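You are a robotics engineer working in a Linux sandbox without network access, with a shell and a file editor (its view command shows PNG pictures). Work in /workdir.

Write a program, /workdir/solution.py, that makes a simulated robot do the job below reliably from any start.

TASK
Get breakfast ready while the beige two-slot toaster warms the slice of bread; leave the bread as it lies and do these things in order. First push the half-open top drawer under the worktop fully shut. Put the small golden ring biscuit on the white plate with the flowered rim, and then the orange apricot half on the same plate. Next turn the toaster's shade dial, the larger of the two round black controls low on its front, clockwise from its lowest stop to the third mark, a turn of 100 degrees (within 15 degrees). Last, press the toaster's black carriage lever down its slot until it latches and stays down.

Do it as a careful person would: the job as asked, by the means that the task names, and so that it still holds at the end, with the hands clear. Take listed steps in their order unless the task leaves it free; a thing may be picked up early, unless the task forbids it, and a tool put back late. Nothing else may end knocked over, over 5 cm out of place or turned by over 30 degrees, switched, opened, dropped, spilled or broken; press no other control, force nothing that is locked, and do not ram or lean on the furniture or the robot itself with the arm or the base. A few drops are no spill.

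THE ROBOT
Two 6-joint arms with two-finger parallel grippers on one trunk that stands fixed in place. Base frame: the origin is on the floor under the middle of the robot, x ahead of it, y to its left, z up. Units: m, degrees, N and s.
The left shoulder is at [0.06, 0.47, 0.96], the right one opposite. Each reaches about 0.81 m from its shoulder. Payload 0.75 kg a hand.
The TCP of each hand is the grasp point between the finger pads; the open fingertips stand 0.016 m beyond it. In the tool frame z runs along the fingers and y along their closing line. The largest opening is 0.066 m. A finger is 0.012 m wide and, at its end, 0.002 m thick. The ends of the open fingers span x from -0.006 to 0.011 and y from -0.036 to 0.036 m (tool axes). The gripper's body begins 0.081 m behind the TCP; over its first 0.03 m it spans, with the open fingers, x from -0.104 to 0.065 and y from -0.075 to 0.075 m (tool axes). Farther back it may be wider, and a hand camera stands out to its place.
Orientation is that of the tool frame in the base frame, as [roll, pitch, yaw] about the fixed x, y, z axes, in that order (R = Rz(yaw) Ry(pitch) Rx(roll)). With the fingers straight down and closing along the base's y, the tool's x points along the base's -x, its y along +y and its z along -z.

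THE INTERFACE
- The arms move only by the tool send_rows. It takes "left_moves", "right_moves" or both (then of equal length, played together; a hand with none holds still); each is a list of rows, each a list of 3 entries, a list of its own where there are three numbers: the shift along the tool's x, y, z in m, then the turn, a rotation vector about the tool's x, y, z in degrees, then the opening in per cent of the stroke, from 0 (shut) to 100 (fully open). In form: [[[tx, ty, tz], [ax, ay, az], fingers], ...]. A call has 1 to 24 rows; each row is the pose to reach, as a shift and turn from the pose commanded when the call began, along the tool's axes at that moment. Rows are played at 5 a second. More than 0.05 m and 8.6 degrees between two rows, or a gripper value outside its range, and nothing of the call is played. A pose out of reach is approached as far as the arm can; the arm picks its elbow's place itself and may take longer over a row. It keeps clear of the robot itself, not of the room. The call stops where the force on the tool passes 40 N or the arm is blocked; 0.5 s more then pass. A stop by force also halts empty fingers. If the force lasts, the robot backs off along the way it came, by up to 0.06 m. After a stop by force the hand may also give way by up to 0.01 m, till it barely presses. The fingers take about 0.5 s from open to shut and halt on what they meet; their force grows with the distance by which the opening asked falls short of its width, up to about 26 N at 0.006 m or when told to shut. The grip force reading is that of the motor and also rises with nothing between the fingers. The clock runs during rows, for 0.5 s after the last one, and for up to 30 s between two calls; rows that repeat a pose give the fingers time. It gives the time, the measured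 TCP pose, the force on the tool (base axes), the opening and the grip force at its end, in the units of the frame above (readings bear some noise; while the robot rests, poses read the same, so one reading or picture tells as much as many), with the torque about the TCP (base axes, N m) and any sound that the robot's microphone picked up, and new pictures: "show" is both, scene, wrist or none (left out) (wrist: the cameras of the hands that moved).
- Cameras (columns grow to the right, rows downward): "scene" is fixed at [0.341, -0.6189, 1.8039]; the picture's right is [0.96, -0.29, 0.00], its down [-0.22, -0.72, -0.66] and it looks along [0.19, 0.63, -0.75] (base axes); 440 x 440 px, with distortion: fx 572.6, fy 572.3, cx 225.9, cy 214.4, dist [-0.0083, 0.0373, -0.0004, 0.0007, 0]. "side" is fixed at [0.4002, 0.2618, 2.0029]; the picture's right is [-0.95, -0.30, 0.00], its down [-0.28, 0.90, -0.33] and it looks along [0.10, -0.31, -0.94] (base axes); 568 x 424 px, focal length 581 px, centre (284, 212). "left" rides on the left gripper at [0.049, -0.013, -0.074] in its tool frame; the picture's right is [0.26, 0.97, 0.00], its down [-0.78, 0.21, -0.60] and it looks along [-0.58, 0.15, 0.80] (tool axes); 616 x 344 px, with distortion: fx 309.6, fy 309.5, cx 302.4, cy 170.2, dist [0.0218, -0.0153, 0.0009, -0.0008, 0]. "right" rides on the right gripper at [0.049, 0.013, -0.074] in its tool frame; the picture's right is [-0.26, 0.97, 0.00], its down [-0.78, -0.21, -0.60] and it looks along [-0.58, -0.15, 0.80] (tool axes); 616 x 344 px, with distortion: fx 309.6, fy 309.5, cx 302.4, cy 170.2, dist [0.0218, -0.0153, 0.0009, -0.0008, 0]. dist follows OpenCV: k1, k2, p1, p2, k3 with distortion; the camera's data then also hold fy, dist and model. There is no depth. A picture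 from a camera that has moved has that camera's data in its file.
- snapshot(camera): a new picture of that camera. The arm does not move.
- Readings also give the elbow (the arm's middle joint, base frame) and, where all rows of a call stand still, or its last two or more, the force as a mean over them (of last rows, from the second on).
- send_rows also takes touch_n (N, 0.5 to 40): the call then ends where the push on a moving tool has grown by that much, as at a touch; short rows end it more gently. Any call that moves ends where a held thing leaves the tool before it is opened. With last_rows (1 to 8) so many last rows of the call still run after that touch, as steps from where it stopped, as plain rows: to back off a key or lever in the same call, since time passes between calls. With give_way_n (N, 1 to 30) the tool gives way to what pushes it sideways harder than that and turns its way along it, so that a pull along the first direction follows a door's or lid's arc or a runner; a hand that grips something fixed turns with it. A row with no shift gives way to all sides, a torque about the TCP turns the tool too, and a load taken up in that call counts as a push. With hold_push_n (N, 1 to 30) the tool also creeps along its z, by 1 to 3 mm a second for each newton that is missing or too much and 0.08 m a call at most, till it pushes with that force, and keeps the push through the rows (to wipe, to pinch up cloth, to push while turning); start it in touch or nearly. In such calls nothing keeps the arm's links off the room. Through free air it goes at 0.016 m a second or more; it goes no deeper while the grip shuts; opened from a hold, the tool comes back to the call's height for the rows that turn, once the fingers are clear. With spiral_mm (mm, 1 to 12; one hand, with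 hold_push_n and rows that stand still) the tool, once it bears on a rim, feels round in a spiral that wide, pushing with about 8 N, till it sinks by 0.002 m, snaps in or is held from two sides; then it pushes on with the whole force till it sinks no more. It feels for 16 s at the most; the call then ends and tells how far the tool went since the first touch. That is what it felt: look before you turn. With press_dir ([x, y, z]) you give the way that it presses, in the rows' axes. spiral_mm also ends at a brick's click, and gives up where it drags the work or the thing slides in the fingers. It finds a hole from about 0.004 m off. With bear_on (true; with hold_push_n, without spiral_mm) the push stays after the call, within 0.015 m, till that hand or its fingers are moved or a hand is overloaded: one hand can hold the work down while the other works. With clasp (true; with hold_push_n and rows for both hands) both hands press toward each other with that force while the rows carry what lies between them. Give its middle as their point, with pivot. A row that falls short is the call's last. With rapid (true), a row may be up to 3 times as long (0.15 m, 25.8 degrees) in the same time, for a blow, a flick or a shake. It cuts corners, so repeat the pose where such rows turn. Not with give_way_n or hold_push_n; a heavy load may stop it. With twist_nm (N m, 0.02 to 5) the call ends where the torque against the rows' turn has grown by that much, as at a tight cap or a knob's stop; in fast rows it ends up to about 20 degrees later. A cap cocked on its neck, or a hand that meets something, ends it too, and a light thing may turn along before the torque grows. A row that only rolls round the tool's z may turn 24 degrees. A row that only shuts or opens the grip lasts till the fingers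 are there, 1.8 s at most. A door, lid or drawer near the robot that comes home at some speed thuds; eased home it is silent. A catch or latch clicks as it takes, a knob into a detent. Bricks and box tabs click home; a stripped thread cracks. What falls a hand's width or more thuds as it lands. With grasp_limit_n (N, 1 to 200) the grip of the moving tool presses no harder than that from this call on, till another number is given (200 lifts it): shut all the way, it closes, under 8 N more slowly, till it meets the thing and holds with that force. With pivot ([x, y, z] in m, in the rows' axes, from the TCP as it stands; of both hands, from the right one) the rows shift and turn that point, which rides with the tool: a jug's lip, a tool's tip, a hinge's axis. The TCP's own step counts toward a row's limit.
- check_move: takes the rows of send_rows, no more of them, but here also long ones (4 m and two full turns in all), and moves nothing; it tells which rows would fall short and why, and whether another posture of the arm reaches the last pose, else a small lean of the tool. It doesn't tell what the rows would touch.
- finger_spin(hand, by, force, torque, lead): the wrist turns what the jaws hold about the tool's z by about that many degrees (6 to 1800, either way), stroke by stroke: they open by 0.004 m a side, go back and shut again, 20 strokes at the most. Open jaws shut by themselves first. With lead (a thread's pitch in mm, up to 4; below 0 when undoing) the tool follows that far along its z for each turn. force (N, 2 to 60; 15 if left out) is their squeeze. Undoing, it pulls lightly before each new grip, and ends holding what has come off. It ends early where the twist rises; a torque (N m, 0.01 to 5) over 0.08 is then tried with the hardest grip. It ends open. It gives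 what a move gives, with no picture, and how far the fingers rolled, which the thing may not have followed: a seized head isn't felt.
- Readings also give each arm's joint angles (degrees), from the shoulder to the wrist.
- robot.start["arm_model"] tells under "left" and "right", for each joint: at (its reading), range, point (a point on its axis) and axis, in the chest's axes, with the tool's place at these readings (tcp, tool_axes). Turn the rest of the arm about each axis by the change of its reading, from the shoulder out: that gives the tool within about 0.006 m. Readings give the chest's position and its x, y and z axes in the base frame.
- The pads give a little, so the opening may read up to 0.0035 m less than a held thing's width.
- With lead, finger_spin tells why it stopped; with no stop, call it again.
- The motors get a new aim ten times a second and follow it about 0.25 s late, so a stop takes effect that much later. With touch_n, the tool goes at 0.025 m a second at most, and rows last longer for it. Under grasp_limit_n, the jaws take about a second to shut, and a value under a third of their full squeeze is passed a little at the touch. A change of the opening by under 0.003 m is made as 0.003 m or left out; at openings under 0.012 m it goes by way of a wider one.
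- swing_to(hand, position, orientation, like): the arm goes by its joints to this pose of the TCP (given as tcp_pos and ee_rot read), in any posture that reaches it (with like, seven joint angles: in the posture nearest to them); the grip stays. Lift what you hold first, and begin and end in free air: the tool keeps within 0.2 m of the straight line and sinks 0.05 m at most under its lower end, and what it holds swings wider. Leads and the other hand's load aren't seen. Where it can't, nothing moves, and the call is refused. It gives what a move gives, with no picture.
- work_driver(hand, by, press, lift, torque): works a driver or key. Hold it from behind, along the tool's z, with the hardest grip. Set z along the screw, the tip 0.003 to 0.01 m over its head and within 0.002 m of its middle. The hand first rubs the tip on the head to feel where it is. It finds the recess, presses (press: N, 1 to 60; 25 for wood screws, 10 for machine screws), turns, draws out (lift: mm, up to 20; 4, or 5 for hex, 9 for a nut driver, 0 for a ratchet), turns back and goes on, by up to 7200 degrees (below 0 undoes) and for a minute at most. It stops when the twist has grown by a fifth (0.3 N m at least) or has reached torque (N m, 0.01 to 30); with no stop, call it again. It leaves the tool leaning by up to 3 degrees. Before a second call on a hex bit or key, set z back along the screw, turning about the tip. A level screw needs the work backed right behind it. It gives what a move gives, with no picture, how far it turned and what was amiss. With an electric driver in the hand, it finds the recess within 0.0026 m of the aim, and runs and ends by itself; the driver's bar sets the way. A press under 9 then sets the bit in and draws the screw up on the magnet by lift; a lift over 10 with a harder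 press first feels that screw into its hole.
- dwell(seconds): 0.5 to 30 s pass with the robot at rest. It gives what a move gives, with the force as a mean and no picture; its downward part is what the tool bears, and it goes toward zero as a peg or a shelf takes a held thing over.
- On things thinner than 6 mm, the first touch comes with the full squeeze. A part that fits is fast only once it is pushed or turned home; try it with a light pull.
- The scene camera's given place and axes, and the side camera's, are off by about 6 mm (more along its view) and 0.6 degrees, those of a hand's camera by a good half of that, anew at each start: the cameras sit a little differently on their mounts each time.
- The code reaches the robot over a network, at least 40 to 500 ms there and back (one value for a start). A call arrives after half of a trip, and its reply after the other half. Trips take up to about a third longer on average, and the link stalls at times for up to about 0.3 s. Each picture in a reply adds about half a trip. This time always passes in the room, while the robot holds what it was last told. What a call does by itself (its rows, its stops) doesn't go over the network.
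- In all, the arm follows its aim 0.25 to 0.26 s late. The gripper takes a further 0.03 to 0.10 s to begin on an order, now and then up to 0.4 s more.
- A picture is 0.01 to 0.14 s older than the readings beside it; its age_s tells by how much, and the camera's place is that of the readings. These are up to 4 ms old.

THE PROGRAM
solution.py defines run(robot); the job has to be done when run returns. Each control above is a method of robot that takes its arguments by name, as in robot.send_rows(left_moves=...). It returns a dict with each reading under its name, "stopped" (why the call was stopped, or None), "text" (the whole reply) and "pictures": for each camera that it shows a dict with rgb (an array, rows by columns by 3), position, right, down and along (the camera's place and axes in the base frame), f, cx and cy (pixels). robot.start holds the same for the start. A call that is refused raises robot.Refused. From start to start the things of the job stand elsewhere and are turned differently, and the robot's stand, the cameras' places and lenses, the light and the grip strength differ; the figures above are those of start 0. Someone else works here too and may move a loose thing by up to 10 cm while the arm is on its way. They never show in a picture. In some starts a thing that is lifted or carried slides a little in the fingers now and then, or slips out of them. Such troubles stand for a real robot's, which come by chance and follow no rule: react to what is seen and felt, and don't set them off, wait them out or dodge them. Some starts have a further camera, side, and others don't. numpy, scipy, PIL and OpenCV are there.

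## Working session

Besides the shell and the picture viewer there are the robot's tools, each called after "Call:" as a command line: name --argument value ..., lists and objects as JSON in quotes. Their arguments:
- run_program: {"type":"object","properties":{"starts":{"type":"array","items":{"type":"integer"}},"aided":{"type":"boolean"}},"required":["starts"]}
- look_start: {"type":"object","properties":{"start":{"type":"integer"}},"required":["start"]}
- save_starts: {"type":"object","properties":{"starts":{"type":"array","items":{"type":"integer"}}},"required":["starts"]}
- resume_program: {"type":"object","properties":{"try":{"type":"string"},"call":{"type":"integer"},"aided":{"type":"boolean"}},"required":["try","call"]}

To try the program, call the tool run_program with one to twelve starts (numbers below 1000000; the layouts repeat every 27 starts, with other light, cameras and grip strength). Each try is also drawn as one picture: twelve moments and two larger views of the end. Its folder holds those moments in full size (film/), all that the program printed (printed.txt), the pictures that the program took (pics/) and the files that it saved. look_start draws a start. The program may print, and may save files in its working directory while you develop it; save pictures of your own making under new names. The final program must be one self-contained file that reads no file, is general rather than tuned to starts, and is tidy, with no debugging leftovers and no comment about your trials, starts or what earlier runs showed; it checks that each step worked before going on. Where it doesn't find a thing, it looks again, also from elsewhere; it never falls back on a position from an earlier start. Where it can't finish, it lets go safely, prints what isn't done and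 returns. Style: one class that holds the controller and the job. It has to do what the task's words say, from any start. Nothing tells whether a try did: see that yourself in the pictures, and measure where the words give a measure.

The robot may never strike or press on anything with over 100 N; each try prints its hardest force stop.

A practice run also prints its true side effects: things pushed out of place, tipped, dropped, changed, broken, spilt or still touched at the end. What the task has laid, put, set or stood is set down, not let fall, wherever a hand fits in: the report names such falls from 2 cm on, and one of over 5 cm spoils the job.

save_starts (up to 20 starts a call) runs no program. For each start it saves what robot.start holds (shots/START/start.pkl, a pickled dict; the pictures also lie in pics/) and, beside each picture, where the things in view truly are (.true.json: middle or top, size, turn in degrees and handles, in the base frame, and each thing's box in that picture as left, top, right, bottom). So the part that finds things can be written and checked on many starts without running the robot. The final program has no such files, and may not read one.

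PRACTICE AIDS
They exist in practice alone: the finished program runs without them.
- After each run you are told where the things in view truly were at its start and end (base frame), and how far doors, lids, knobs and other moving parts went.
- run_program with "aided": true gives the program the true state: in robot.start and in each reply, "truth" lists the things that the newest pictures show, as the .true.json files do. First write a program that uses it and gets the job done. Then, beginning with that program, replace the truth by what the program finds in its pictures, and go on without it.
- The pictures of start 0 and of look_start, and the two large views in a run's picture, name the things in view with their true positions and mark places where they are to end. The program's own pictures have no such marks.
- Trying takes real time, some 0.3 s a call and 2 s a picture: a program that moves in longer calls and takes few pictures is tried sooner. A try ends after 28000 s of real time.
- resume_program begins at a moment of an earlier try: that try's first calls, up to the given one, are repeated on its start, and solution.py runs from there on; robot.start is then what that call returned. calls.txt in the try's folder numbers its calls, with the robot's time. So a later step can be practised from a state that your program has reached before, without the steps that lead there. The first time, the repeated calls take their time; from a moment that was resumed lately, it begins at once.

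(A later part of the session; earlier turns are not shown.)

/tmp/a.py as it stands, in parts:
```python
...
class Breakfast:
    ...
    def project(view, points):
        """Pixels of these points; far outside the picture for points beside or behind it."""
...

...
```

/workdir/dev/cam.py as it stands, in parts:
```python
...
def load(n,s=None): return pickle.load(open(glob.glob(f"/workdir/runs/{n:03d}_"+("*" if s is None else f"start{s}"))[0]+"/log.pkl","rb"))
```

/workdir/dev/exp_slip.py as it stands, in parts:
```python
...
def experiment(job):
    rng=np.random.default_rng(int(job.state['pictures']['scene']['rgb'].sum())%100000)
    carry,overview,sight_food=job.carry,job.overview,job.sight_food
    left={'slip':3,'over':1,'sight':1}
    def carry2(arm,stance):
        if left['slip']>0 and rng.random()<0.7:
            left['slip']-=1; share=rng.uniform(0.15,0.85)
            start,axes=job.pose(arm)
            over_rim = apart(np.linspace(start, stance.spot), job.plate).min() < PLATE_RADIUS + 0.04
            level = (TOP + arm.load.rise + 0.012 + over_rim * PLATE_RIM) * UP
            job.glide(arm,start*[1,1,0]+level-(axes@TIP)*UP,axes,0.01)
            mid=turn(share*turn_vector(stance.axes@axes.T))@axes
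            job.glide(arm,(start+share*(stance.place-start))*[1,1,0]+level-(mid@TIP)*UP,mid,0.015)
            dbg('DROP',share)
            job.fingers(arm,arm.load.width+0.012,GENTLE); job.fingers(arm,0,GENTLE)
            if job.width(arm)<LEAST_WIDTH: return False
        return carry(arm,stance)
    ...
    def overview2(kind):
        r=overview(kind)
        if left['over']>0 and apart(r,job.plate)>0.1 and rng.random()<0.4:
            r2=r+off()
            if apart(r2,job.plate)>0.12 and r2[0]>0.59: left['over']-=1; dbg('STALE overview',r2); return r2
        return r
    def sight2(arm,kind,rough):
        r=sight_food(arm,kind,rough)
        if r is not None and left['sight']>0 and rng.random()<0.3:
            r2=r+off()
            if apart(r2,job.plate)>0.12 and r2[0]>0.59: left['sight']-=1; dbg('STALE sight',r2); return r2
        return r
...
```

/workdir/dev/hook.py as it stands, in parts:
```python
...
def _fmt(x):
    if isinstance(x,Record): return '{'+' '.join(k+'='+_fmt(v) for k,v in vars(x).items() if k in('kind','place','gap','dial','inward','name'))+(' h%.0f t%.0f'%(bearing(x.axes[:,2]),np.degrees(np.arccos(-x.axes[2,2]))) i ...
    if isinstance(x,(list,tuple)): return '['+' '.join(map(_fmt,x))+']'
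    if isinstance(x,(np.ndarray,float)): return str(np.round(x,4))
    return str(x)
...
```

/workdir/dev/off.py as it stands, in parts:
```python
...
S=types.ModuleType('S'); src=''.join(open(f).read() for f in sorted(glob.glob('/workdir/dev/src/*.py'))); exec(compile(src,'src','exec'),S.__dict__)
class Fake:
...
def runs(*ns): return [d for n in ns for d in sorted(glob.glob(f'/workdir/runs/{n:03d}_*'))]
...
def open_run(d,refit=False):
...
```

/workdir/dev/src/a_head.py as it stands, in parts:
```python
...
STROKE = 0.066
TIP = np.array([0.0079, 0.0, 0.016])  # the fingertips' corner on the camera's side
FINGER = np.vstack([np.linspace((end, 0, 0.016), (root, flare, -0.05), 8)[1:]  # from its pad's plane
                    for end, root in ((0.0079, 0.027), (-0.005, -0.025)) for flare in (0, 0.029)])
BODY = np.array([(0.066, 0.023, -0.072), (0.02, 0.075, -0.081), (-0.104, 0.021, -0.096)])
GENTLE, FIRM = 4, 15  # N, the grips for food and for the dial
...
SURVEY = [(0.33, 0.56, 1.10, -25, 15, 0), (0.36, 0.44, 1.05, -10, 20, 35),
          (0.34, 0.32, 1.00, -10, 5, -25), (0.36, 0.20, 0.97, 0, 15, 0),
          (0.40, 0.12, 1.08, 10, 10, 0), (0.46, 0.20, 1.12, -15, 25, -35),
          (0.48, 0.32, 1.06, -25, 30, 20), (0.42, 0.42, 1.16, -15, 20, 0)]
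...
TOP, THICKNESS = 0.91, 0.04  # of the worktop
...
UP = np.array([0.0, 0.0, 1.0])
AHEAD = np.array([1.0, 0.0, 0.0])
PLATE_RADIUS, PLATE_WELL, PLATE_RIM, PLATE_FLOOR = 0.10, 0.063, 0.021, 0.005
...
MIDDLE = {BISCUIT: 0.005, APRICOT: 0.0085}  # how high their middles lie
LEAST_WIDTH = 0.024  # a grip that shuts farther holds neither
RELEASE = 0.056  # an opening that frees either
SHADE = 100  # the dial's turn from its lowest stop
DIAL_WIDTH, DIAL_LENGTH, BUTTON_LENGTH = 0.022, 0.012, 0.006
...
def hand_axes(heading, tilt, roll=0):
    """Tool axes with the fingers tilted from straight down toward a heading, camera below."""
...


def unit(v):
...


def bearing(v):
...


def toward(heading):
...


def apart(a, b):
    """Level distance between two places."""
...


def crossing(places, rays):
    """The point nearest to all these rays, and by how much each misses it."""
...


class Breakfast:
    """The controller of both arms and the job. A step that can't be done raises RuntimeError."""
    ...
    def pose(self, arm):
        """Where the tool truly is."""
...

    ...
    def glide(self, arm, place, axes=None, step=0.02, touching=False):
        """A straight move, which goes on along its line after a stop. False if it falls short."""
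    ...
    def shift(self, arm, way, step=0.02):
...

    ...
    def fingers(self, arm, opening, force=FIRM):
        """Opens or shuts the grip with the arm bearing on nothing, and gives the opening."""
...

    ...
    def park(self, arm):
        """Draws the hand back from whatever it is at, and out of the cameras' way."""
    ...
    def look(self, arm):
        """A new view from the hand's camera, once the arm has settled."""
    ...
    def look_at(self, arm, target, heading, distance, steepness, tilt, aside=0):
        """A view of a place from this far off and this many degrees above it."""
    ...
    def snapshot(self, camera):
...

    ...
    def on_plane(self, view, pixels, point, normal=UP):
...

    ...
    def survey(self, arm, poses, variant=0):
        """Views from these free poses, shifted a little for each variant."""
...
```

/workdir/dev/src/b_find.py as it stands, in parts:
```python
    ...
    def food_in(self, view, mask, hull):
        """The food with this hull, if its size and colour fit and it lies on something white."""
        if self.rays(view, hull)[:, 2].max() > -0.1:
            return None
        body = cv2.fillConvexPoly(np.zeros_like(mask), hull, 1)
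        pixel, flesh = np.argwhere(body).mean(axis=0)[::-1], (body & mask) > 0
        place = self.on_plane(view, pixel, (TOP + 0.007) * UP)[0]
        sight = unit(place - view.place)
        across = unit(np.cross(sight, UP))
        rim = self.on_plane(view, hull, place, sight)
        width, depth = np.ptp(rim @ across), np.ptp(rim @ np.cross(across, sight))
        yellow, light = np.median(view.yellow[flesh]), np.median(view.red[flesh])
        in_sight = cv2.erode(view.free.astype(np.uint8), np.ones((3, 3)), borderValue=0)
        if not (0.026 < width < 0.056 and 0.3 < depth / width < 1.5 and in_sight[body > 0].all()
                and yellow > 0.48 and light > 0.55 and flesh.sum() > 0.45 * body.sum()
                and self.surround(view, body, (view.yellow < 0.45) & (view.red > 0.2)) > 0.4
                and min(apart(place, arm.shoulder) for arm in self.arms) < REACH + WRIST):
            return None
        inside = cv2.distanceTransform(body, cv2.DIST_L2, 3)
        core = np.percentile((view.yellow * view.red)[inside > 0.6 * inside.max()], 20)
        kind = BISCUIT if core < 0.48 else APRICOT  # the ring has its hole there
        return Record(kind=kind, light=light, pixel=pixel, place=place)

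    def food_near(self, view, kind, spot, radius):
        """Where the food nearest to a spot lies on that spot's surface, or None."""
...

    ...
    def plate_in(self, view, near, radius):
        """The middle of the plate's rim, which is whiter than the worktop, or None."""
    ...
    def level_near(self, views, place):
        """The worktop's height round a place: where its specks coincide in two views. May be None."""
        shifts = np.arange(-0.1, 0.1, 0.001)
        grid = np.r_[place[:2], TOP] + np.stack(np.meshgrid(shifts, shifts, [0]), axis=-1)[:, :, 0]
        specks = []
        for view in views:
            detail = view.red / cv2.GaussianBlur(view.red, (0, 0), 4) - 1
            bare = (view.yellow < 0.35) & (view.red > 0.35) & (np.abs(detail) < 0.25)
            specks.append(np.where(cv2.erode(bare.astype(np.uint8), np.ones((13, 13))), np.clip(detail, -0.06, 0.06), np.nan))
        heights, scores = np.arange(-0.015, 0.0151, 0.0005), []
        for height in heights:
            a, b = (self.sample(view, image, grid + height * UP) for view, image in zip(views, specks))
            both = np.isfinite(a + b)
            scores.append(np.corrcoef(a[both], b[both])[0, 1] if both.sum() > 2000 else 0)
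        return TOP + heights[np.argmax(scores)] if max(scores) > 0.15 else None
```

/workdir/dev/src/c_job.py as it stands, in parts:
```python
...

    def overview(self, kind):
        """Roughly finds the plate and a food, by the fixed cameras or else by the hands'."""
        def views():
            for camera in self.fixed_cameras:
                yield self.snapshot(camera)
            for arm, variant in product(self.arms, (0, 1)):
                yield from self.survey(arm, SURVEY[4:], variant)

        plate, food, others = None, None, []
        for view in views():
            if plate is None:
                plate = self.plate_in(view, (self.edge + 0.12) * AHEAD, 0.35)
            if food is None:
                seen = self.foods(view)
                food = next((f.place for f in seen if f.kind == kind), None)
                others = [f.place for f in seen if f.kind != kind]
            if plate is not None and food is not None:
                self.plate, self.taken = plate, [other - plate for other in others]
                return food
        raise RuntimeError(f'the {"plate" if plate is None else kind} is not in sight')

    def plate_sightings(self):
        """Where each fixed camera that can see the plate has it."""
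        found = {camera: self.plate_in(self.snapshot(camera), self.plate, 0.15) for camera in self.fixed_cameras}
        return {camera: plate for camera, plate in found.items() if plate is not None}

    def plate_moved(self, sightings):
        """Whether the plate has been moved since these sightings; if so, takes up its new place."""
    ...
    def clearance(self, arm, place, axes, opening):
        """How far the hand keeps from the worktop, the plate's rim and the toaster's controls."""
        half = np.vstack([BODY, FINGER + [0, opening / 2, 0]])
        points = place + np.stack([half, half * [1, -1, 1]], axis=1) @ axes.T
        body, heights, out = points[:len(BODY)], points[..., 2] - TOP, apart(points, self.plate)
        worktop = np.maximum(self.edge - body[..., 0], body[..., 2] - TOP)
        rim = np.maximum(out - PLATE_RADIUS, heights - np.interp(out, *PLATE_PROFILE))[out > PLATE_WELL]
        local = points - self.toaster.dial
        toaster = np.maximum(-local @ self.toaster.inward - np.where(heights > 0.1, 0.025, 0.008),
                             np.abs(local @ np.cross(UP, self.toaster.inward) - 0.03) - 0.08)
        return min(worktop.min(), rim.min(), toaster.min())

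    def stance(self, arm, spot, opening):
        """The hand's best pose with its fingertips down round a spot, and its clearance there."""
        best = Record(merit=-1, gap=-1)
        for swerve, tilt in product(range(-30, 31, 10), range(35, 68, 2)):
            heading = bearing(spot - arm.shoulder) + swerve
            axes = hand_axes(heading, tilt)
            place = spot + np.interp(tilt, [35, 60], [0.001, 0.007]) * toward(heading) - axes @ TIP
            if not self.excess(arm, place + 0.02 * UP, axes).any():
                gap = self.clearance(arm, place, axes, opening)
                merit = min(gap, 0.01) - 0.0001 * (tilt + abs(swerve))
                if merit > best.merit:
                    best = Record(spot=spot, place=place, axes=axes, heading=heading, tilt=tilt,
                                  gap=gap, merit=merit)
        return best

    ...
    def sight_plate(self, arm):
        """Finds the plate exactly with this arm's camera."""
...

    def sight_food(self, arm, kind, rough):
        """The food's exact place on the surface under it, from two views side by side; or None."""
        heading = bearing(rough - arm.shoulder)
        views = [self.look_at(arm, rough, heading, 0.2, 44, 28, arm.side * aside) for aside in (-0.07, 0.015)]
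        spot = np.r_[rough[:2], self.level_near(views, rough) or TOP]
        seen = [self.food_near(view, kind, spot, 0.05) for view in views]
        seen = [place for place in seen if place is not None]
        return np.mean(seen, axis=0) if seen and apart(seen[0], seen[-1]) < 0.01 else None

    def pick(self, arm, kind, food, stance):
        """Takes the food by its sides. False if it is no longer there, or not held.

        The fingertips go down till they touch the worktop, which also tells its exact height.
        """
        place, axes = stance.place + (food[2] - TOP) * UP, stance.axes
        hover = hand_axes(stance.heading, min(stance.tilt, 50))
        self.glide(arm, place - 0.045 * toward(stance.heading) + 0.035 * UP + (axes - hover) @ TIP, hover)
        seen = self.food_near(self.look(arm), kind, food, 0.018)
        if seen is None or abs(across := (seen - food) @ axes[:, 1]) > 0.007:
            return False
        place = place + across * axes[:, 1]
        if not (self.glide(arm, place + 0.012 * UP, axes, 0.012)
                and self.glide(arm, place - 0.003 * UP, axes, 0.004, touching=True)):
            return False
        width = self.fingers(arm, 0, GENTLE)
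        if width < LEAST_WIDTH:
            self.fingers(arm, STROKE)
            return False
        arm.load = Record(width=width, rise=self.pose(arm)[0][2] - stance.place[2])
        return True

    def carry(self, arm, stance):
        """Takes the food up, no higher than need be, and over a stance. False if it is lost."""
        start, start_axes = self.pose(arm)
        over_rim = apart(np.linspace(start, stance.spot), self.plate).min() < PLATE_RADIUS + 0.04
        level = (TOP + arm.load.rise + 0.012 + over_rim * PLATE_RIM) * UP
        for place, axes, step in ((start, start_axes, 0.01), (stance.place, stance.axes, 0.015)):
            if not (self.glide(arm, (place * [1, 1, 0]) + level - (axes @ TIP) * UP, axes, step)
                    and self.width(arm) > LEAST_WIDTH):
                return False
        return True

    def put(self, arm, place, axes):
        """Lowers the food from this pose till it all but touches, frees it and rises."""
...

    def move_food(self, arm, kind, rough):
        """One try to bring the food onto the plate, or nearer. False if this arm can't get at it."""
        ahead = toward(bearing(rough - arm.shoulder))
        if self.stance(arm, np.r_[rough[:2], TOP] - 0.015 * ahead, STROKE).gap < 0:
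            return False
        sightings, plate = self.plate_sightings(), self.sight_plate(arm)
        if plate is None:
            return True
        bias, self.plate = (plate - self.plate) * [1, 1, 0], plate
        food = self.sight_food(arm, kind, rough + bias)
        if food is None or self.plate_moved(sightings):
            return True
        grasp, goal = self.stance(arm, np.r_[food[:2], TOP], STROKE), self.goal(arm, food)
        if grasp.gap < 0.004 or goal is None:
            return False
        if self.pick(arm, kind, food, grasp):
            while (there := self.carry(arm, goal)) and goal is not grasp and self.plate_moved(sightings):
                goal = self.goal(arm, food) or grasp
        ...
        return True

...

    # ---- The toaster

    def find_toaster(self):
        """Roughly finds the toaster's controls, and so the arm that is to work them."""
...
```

```bash
cd /workdir/dev; for s in 28 35 39 40 44 46; do echo "== $s"; grep "# overview\|# sight_food\|DROP\|STALE\|# pick" ../runs/024_start$s/out.txt | sed 's/ *# //' | cut -c1-50 | uniq | head -12 | tr '\n' ';'; echo; done; python3 - <<'E'
from off import *
ims=[]
for s in (28,35,39,44):
    j,V,T,L=open_run(f'../runs/024_start{s}')
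    v=[v for v in V['fixed'] if v.raw.shape[0]==440 or True][-1]; c=np.array([t for t in L[v.i][2]['truth'] if t['name']=='ring biscuit' and t['centre'][2]>.9][0]['centre'])
    row=[]
    for v in (v,[v for v in V['left'] if 'sight_food' in v.tags][-1]):
        p=j.project(v,c[None])[0].round().astype(int); r=45 if v.raw.shape[1]!=616 else 100
        im=cv2.copyMakeBorder(v.raw,r,r,r,r,0)[p[1]:p[1]+2*r,p[0]:p[0]+2*r]; row.append(cv2.resize(im,(270,270),interpolation=cv2.INTER_CUBIC))
    ims.append(np.vstack(row))
cv2.imwrite('a.png',np.hstack(ims)[...,::-1])
E
```

```text
== 28
overview [0.5919 0.2338 0.917 ];sight_food [0.6018 0.2327 0.908 ];pick True;DROP 0.5548;overview [0.6153 0.154  0.917 ];sight_food [0.6175 0.155  0.925 ];overview [0.6147 0.1536 0.917 ];sight_food [0.6175 0.155  0.925 ];overview [0.6154 0.1538 0.917 ];sight_food [0.6173 0.155  0.925 ];overview [0.6148 0.1536 0.917 ];sight_food [0.6174 0.1549 0.925 ];
== 35
overview [0.6646 0.2281 0.917 ];sight_food [0.6639 0.2286 0.91  ];STALE sight [0.6923 0.2793 0.91  ];pick False;overview [0.6646 0.2281 0.917 ];sight_food [0.6637 0.2289 0.91  ];pick True;DROP 0.1921;overview [0.6598 0.1961 0.917 ];sight_food [0.6587 0.1973 0.9105];pick True;DROP 0.2627;
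== 39
overview [0.6236 0.29   0.917 ];STALE overview [0.6961 0.3048 0.917 ];sight_food None;overview [0.6237 0.29   0.917 ];sight_food [0.6132 0.2787 0.911 ];STALE sight [0.6331 0.3586 0.911 ];pick False;overview [0.6237 0.2898 0.917 ];sight_food [0.614  0.2785 0.9105];pick True;DROP 0.304;overview [0.6341 0.2448 0.917 ];
== 40
overview [0.7187 0.3033 0.917 ];sight_food [0.7236 0.2929 0.91  ];pick True;DROP 0.4711;overview [0.6891 0.2346 0.917 ];overview [0.6894 0.2344 0.917 ];STALE overview [0.7202 0.2201 0.917 ];overview [0.6892 0.2345 0.917 ];overview [0.6892 0.2344 0.917 ];overview [0.689  0.2345 0.917 ];sight_food [0.6938 0.2163 0.9085];overview [0.6894 0.2344 0.917 ];
== 44
overview [0.7299 0.3288 0.917 ];STALE overview [0.6872 0.3907 0.917 ];sight_food None;overview [0.7299 0.3288 0.917 ];sight_food [0.7146 0.3287 0.907 ];pick True;DROP 0.414;overview [0.6953 0.2461 0.917 ];sight_food [0.6801 0.2468 0.9085];STALE sight [0.6518 0.2666 0.9085];pick False;overview [0.6952 0.2456 0.917 ];
== 46
overview [0.6585 0.2423 0.917 ];sight_food [0.6824 0.2543 0.909 ];STALE sight [0.7352 0.2328 0.909 ];pick False;overview [0.6586 0.2423 0.917 ];sight_food [0.682  0.2544 0.9095];pick True;DROP 0.1946;overview [0.6524 0.2161 0.917 ];sight_food [0.6766 0.2286 0.909 ];overview [0.6526 0.2162 0.917 ];STALE overview [0.7089 0.1957 0.917 ];
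```

View /workdir/dev/a.png

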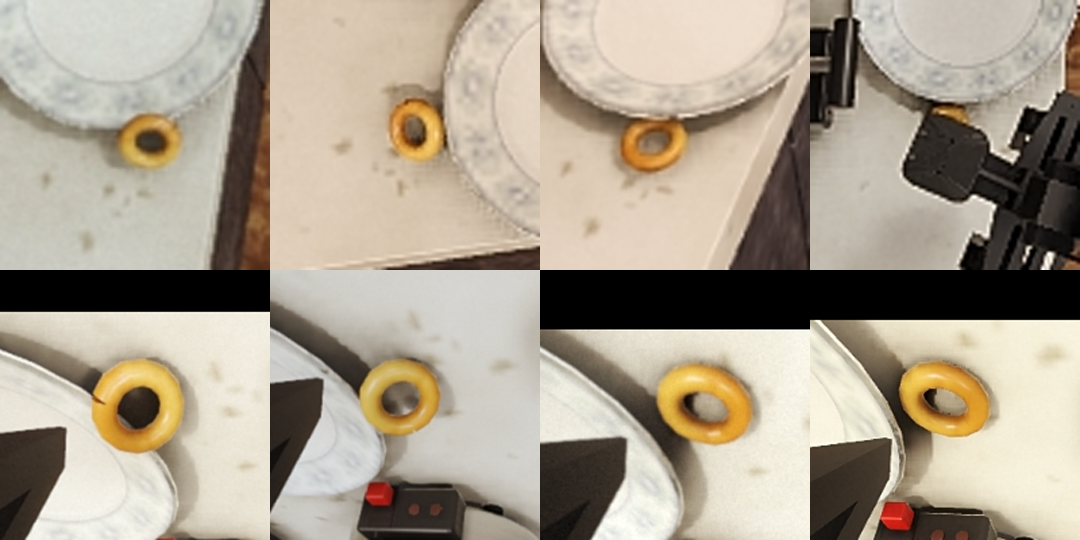

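```bash
cd /workdir/dev; python3 - <<'E'
def sub(f,a,b):
    s=open(f).read(); assert s.count(a)==1,(f,a,s.count(a))
    open(f,'w').write(s.replace(a,b))
A,B,C='src/a_head.py','src/b_find.py','src/c_job.py'
sub(B,"            both = np.isfinite(a + b)\n","            both = np.isfinite(a + b) & (apart(grid, self.plate) > PLATE_RADIUS + 0.025)\n")
E
cat > t52.py <<'E'
from off import *
import collections
R=collections.defaultdict(list)
for d in runs(*map(int,sys.argv[1:])):
    j,V,T,L=open_run(d); j.plate=np.array([t for _,_,rep,_ in L for t in rep.get('truth',[]) if t['name']=='floral plate'][0]['centre'])
    for a in j.arms:
        vs=[v for v in V[a.name] if 'sight_food' in v.tags]
        for views in zip(vs[::2],vs[1::2]):
            for kind in S.MIDDLE:
                tr=[t for t in L[views[1].i][2]['truth'] if t['name']==kind and t['centre'][2]>.9]
                if not tr: continue
                c=np.array(tr[0]['centre'])
                if np.linalg.norm(c-views[1].place)>.25: continue
                lv=j.level_near(views,c); spot=np.r_[c[:2],lv or S.TOP]
                pl=[j.food_near(v,kind,spot,.05) for v in views]
                if any(p is None for p in pl): R[kind,'one'].append([sum(p is None for p in pl)]); continue
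                cams=np.array([v.place for v in views]); m,miss=S.crossing(cams,S.unit(np.array(pl)+S.MIDDLE[kind]*S.UP-cams))
                el=m[2]-S.MIDDLE[kind]-spot[2]; te=c[2]-S.MIDDLE[kind]-S.TOP
                if te>.002 or abs(el)>.004 or lv is None: print(d[-8:],kind,lv,'elev %.1f true %.1f miss %.1f'%(el*1e3,te*1e3,miss.max()*1e3),((m-c)*1e3).round(1))
                else: R[kind,a.name].append([el*1e3,miss.max()*1e3,(spot[2]-S.TOP)*1e3])
for k,v in R.items(): v=np.array(v); print(k,len(v),v.mean(0).round(1),v.std(0).round(1),v.min(0).round(1),v.max(0).round(1))
E
python3 t52.py 22 24 | uniq | head -50
```

```text
_start28 ring biscuit 0.908 elev 11.2 true 12.0 miss 0.0 [ 2.7 -0.2 -2.8]
_start28 ring biscuit 0.908 elev 11.7 true 12.0 miss 0.1 [ 2.3 -0.  -2.3]
_start28 ring biscuit 0.9075000000000001 elev 12.1 true 12.0 miss 0.1 [ 2.2  0.  -2.4]
_start28 ring biscuit 0.9075000000000001 elev 11.8 true 12.0 miss 0.0 [ 2.5 -0.2 -2.7]
_start28 ring biscuit 0.9085000000000001 elev 11.1 true 12.0 miss 0.0 [ 2.2  0.1 -2.4]
_start28 ring biscuit 0.908 elev 11.6 true 12.0 miss 0.1 [ 2.  -0.  -2.4]
_start28 ring biscuit 0.9085000000000001 elev 11.5 true 12.0 miss 0.1 [ 2.1 -0.2 -2. ]
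_start28 ring biscuit 0.908 elev 11.2 true 12.0 miss 0.0 [ 2.6 -0.2 -2.8]
_start28 ring biscuit 0.9085000000000001 elev 11.3 true 12.0 miss 0.0 [ 2.2 -0.1 -2.2]
_start40 ring biscuit 0.9065000000000001 elev 4.9 true 0.0 miss 0.2 [-1.1  1.2  1.4]
('ring biscuit', 'left') 45 [ 0.8  0.2 -0.9] [0.9 0.1 0.9] [-2.1  0.  -3. ] [3.  0.5 1.5]
('ring biscuit', 'one') 23 [2.] [0.2] [1] [2]
('apricot half', 'left') 18 [ 0.7  0.2 -2.1] [1.1 0.1 1.6] [-0.8  0.  -5. ] [3.9 0.5 1.5]
('apricot half', 'right') 11 [ 0.5  0.1 -1.3] [0.9 0.1 1.3] [-1.2  0.  -3. ] [1.9 0.2 1. ]
('apricot half', 'one') 5 [1.] [0.] [1] [1]
```

```bash
cd /workdir/dev; python3 - <<'E'
def sub(f,a,b):
    s=open(f).read(); assert s.count(a)==1,(f,a,s.count(a))
    open(f,'w').write(s.replace(a,b))
def between(f,a,b,new):
    s=open(f).read(); i=s.index(a); j=s.index(b,i); open(f,'w').write(s[:i]+new+s[j:])
A,B,C='src/a_head.py','src/b_find.py','src/c_job.py'
sub(A,"SHADE = 100",'''# Ways to take a food, the easy one first: the opening, the hand's greatest swerve, the least
# clearance, and the least clearance at its rough place that is worth a closer look.
GRIPS = [Record(opening=STROKE, swerve=30, gap=0.004, hope=0),
         Record(opening=RELEASE, swerve=80, gap=-0.002, hope=-0.03)]
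SHADE = 100''')
sub(B,'''        return Record(kind=kind, light=light, pixel=pixel, place=place)''','''        return Record(kind=kind, light=light, pixel=pixel, place=place,
                      on_rim=self.on_plane(view, pixel, (TOP + PLATE_RIM) * UP)[0])''')
between(C,"    def overview(self","    def plate_sightings",'''    def overview(self, kind):
        """Roughly finds the plate and a food, by the fixed cameras or else by the hands'."""
        def views():
            for camera in self.fixed_cameras:
                yield self.snapshot(camera)
            for variant, arm in product((0, 1), self.arms):
                yield from self.survey(arm, SURVEY[4:], variant)

        plate, foods = None, []
        for view in views():
            if (found := self.plate_in(view, (self.edge + 0.12) * AHEAD, 0.35)) is not None:
                plate = found
            if any(food.kind == kind for food in (seen := self.foods(view))):
                foods = seen
            if plate is not None and foods:
                self.plate = plate
                self.taken = [food.place - plate for food in foods if food.kind != kind]
                return next(food for food in foods if food.kind == kind)
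        raise RuntimeError(f'the {"plate" if plate is None else kind} is not in sight')

''')
sub(C,'''    def stance(self, arm, spot, opening):''','''    def stance(self, arm, spot, opening, most=30):''')
sub(C,"product(range(-30, 31, 10), range(35, 68, 2))","product(range(-most, most + 1, 10), range(35, 68, 2))")
sub(C,'''best = Record(spot=spot, place=place, axes=axes, heading=heading, tilt=tilt,
                                  gap=gap, merit=merit)''','''best = Record(spot=spot, place=place, axes=axes, heading=heading, tilt=tilt,
                                  opening=opening, gap=gap, merit=merit)''')
between(C,"    def sight_food(self","    def carry",'''    def sight_food(self, arm, kind, rough):
        """The middle of the food's underside and the worktop's height, by this arm; or None.

        Two views side by side also tell whether it lies higher, as on the plate's rim.
        """
        heading, middle = bearing(rough - arm.shoulder), MIDDLE[kind] * UP
        views = [self.look_at(arm, rough, heading, 0.2, 44, 28, arm.side * aside)
                 for aside in (-0.07, 0.015)]
        spot = np.r_[rough[:2], self.level_near(views, rough) or TOP]
        seen = [(view.place, place) for view in views
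                if (place := self.food_near(view, kind, spot, 0.05)) is not None]
        if not seen:
            return None
        cameras, places = np.swapaxes(seen, 0, 1)
        if len(seen) > 1:
            place, misses = crossing(cameras, unit(places + middle - cameras))
            if misses.max() < 0.002 and 0.005 < (place - middle - spot)[2] < 0.03:
                return Record(place=place - middle, level=spot[2])
        if apart(places[0], places[-1]) > 0.01:
            return None
        return Record(place=places.mean(axis=0), level=spot[2])

    def pick(self, arm, kind, food, stance):
        """Takes the food by its sides. False if it is no longer there, or not held.

        The fingertips go down till they touch the worktop, which also tells its exact height.
        """
        place, axes = stance.place + food - stance.spot, stance.axes
        hover = hand_axes(stance.heading, min(stance.tilt, 50))
        back = 0.035 * UP - 0.045 * toward(stance.heading) + (axes - hover) @ TIP
        self.glide(arm, place + back, hover)
        seen = self.food_near(self.look(arm), kind, food, 0.018)
        if seen is None or abs(across := (seen - food) @ axes[:, 1]) > 0.007:
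            return False
        if stance.opening < arm.opening:
            self.fingers(arm, stance.opening)
        place = place + across * axes[:, 1]
        if not (self.glide(arm, place + 0.012 * UP, axes, 0.012)
                and self.glide(arm, place - 0.003 * UP, axes, 0.004, touching=True)):
            return False
        width = self.fingers(arm, 0, GENTLE)
        if width < LEAST_WIDTH:
            self.fingers(arm, stance.opening)
            return False
        arm.load = Record(width=width, rise=self.pose(arm)[0][2] - stance.place[2])
        covered = PLATE_RADIUS + 0.03 - apart(food, self.plate)
        if covered > 0 and stance.spot[2] < TOP + 0.014:  # out from under the rim
            self.shift(arm, covered * toward(bearing(food - self.plate)) + 0.004 * UP, 0.01)
        return True

''')
between(C,"    def move_food(self","    # ---- The toaster",'''    def move_food(self, arm, kind, rough, grip):
        """One try to bring the food onto the plate, or nearer. False if it is out of this reach."""
        nearer = np.r_[rough[:2], TOP] - 0.015 * toward(bearing(rough - arm.shoulder))
        if self.stance(arm, nearer, grip.opening, grip.swerve).gap < grip.hope:
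            return False
        sightings, plate = self.plate_sightings(), self.sight_plate(arm)
        if plate is None:
            return True
        bias, self.plate = (plate - self.plate) * [1, 1, 0], plate
        food = self.sight_food(arm, kind, rough + bias)
        if food is None or self.plate_moved(sightings):
            return True
        grasp = self.stance(arm, food.place + (TOP - food.level) * UP, grip.opening, grip.swerve)
        goal = self.goal(arm, food.place)
        if grasp.gap < grip.gap or goal is None:
            return False
        if self.pick(arm, kind, food.place, grasp):
            while (there := self.carry(arm, goal)) and goal is not grasp and self.plate_moved(sightings):
                goal = self.goal(arm, food.place) or grasp
            self.put(arm, *((goal.place, goal.axes) if there else self.pose(arm)))
        return True

    def serve(self, kind):
        """Puts a food on the plate, by way of the other hand if need be."""
        if self.toaster is None:
            self.find_toaster()
        for _ in range(12):
            food = self.overview(kind)
            if apart(food.on_rim, self.plate) < PLATE_RADIUS - 0.015:
                return
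            arms = sorted(self.arms, key=lambda arm: apart(arm.shoulder, self.plate))
            for grip, arm in product(GRIPS, arms):
                tried = self.move_food(arm, kind, food.place, grip)
                self.park(arm)
                if tried:
                    break
        raise RuntimeError(f'the {kind} did not get onto the plate')

''')
E
cat > t51.py <<'E'
from off import *
L=pickle.load(open(runs(20)[0]+'/log.pkl','rb')); j=S.Breakfast(Fake(L)); j.edge=.575
for dy in (0,-.05):
  j.toaster=S.Record(dial=np.array([.692,-.15+dy,.948]),inward=S.AHEAD)
  j.plate=np.array([.66,.10+dy,.931])
  for el in (0,.012):
   print('dy',dy,'elev',el)
   for r in (.1,.11,.12,.13):
    o=[]
    for an in (60,75,90,105,120,135,225,240,255,270,285):
        sp=np.r_[j.plate[:2],S.TOP+el]+r*S.toward(an); a=j.left if an<180 else j.right
        g=j.stance(a,sp,S.RELEASE,80); o.append('%d:%3.0f'%(an,max(-99,g.gap*1e3))+('/%d/%d'%(g.heading,g.tilt) if g.gap>-.5 else ''))
    print(r,*o)
E
python3 t51.py
```

```text
Traceback (most recent call last):
  File "/workdir/dev/t51.py", line 1, in <module>
    from off import *
  File "/workdir/dev/off.py", line 4, in <module>
    S=types.ModuleType('S'); src=''.join(open(f).read() for f in sorted(glob.glob('/workdir/dev/src/*.py'))); exec(compile(src,'src','exec'),S.__dict__)
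                                                                                                                   ~~~~~~~^^^^^^^^^^^^^^^^^^
  File "src", line 810
SyntaxError: assignment expression cannot be used in a comprehension iterable expression
```

```bash
cd /workdir/dev; python3 - <<'E'
def sub(f,a,b):
    s=open(f).read(); assert s.count(a)==1,(f,a,s.count(a))
    open(f,'w').write(s.replace(a,b))
sub('src/c_job.py','''            if (found := self.plate_in(view, (self.edge + 0.12) * AHEAD, 0.35)) is not None:
                plate = found
            if any(food.kind == kind for food in (seen := self.foods(view))):
''','''            found, seen = self.plate_in(view, (self.edge + 0.12) * AHEAD, 0.35), self.foods(view)
            if found is not None:
                plate = found
            if any(food.kind == kind for food in seen):
''')
E
python3 t51.py
```

```text
dy 0 elev 0
0.1 60: -3/-23/39 75: -4/-23/35 90:  2/-74/41 105:  1/-55/35 120:  0/-47/37 135:  1/-29/37 225:  1/33/45 240: -0/41/47 255: -0/59/55 270: -9/28/59 285:-19/37/67
0.11 60: -7/-22/39 75:  0/-72/53 90:  1/-53/35 105:  5/-74/35 120:  4/-56/35 135:  6/-39/67 225:  8/43/67 240:  5/61/47 255: -1/39/47 270: -5/47/55 285:-15/36/65
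0.12 60: -4/-61/57 75: -1/-51/37 90: 12/-82/49 105:  9/-64/35 120: 13/-56/35 135: 12/-38/35 225: 14/43/39 240: 11/50/41 255:  8/58/49 270: -1/36/53 285:-16/25/65
0.13 60: -2/-41/43 75:  8/-71/51 90: 10/-61/35 105: 13/-53/35 120: 12/-35/35 135: 16/-28/35 225: 24/43/35 240: 15/40/37 255: 11/48/43 270: -1/36/51 285:-19/25/63
dy 0 elev 0.012
0.1 60:  9/-23/41 75:  8/-23/35 90:  9/-4/35 105:  8/4/35 120:  9/-57/37 135:  8/-39/35 225:  8/43/45 240:  7/61/51 255:  2/19/55 270:  1/38/57 285:-11/37/67
0.11 60:  4/-22/41 75:  4/-22/35 90:  9/-73/39 105: 10/-54/35 120:  8/-36/35 135:  9/-29/37 225:  9/43/43 240:  9/41/45 255: 10/59/53 270: -1/27/57 285: -8/26/67
0.12 60:  0/-21/41 75:  9/-71/53 90:  9/-52/37 105:  8/-34/35 120:  8/-26/37 135: 12/-38/35 225: 14/43/39 240: 11/50/43 255:  9/38/45 270: -1/36/53 285:-15/25/67
0.13 60:  6/-61/59 75:  8/-51/41 90:  8/-31/37 105:  8/-23/41 120: 12/-35/35 135: 16/-28/35 225: 29/43/37 240: 15/40/39 255: 11/48/45 270:  3/26/53 285:-19/25/65
dy -0.05 elev 0
0.1 60: -4/-27/45 75: -4/-27/37 90: -4/-8/35 105:  1/-59/37 120:  1/-41/35 135:  0/-33/37 225:  1/30/37 240: -1/38/37 255:  0/56/43 270: -7/25/47 285: -6/24/55
0.11 60: -8/-26/45 75: -3/-66/51 90:  0/-57/37 105:  1/-38/35 120:  5/-60/35 135:  8/-43/67 225:  7/40/67 240:  4/57/37 255: -0/45/39 270: -6/44/45 285:-11/23/57
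0.12 60: -6/-55/57 75: -2/-45/39 90:  9/-76/47 105: 11/-68/35 120: 10/-50/35 135: 14/-43/35 225: 13/40/35 240: 14/57/35 255: 11/65/43 270: -1/33/43 285:-12/12/57
0.13 60: -2/-44/51 75:  5/-64/49 90: 12/-65/37 105: 10/-47/35 120:  9/-29/35 135: 19/-32/35 225: 22/40/35 240: 13/37/35 255:  9/44/35 270: -1/33/41 285:-16/11/63
dy -0.05 elev 0.012
0.1 60:  8/-27/47 75:  7/-27/39 90:  8/-8/35 105:  9/10/35 120:  9/-61/37 135:  9/-43/37 225:  8/40/35 240:  9/58/41 255:  4/16/45 270:  5/25/49 285:  1/14/61
0.11 60:  3/-26/47 75:  3/-26/39 90:  8/-67/41 105:  9/-58/37 120: 10/-40/37 135:  9/-23/35 225:  8/40/41 240:  9/37/35 255: 10/55/41 270:  1/24/47 285: -5/13/65
0.12 60: -1/-25/47 75:  7/-65/51 90:  8/-56/37 105:  9/-38/37 120: 10/-50/35 135: 14/-43/35 225: 13/40/35 240: 14/57/35 255:  8/35/37 270: -1/33/43 285: -8/2/67
0.13 60:  3/-54/57 75:  7/-44/39 90:  8/-35/41 105: 10/-47/35 120:  9/-29/35 135: 23/-32/35 225: 29/40/35 240: 13/37/35 255:  9/44/35 270:  4/23/49 285:-16/11/63
```

```bash
cd /workdir/dev; python3 - <<'E'
def sub(f,a,b):
    s=open(f).read(); assert s.count(a)==1,(f,a,s.count(a))
    open(f,'w').write(s.replace(a,b))
sub('src/c_job.py','''        half = np.vstack([BODY, FINGER + [0, opening / 2, 0]])
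''','''        in_well = apart(place + axes @ TIP, self.plate) < PLATE_WELL  # the tips may touch there
        finger = FINGER if in_well else np.vstack([TIP, FINGER])
        half = np.vstack([BODY, finger + [0, opening / 2, 0]])
''')
sub('src/a_head.py',"gap=-0.002, hope=-0.03","gap=-0.003, hope=-0.03")
s=open('exp_slip.py').read()
s=s.replace("share=rng.uniform(0.15,0.85)","share=None")
s=s.replace("            over_rim =","""            rs=apart(np.linspace(start+axes@TIP,stance.spot,101),job.plate); want=rng.uniform(.088,.125); share=np.abs(rs-want).argmin()/100
            if rs.min()>.125: share=rng.uniform(.2,.8)
            over_rim =""").replace("'slip':3","'slip':2").replace("rng.random()<0.7","rng.random()<(0.5 if arm is job.left else 0.15) and apart(job.pose(arm)[0],job.plate)>.14")
s=s.replace("if left['over']>0 and apart(r,job.plate)>0.1 and rng.random()<0.4:","if False:").replace("left['sight']>0 and rng.random()<0.3","False")
s=s.replace("rng.random()<(0.5 if","rng.random()<(0.75 if")
open('exp_slip.py','w').write(s)
E
python3 t51.py | head -10; sed -i "s/'kind','place','gap'/'kind','place','level','on_rim','gap'/" hook.py;  cat src/*.py hook.py exp_slip.py > ../solution.py; cd ..; python3 -c "import solution"; rm -rf __pycache__
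```

```text
dy 0 elev 0
0.1 60: -9/-23/39 75: -9/-23/35 90:-10/-24/35 105: -2/-65/35 120: -1/-67/35 135: -2/-39/35 225: -2/43/45 240: -2/61/51 255: -9/59/55 270: -9/28/59 285:-19/37/67
0.11 60:-13/-22/39 75:-13/-22/35 90:  3/-83/53 105:  5/-74/35 120:  4/-56/35 135:  2/-39/35 225:  5/43/41 240:  5/61/47 255: -2/59/51 270: -9/57/61 285:-15/36/65
0.12 60:-10/-21/39 75: -2/-51/37 90: 12/-82/49 105:  9/-64/35 120: 13/-56/35 135: 12/-38/35 225: 14/43/39 240: 11/50/41 255:  8/58/49 270: -3/46/57 285:-16/25/65
0.13 60: -2/-41/43 75:  8/-71/51 90: 10/-61/35 105: 13/-53/35 120: 12/-35/35 135: 16/-28/35 225: 24/43/35 240: 15/40/37 255: 11/48/43 270: -1/36/51 285:-19/25/63
dy 0 elev 0.012
0.1 60:  3/-23/41 75:  3/-23/35 90:  2/-24/35 105:  2/-5/35 120:  2/-57/35 135:  0/-39/35 225: -0/43/45 240: -1/21/51 255:  2/19/55 270:  1/38/57 285:-11/37/67
0.11 60: -2/-22/41 75: -1/-22/35 90:  4/-73/39 105:  8/-64/35 120:  8/-56/41 135:  8/-39/39 225:  9/43/43 240:  9/61/47 255:  4/69/59 270: -3/37/55 285: -8/26/67
0.12 60: -2/-1/45 75:  0/-61/43 90:  8/-62/37 105:  9/-64/35 120: 13/-56/35 135: 12/-38/35 225: 14/43/39 240: 11/50/43 255:  9/58/49 270: -3/46/57 285:-15/25/67
0.13 60:  2/-51/49 75:  8/-51/37 90: 10/-61/35 105:  8/-23/37 120: 12/-35/35 135: 16/-28/35 225: 29/43/37 240: 15/40/39 255: 11/48/45 270:  3/26/53 285:-19/25/65
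```

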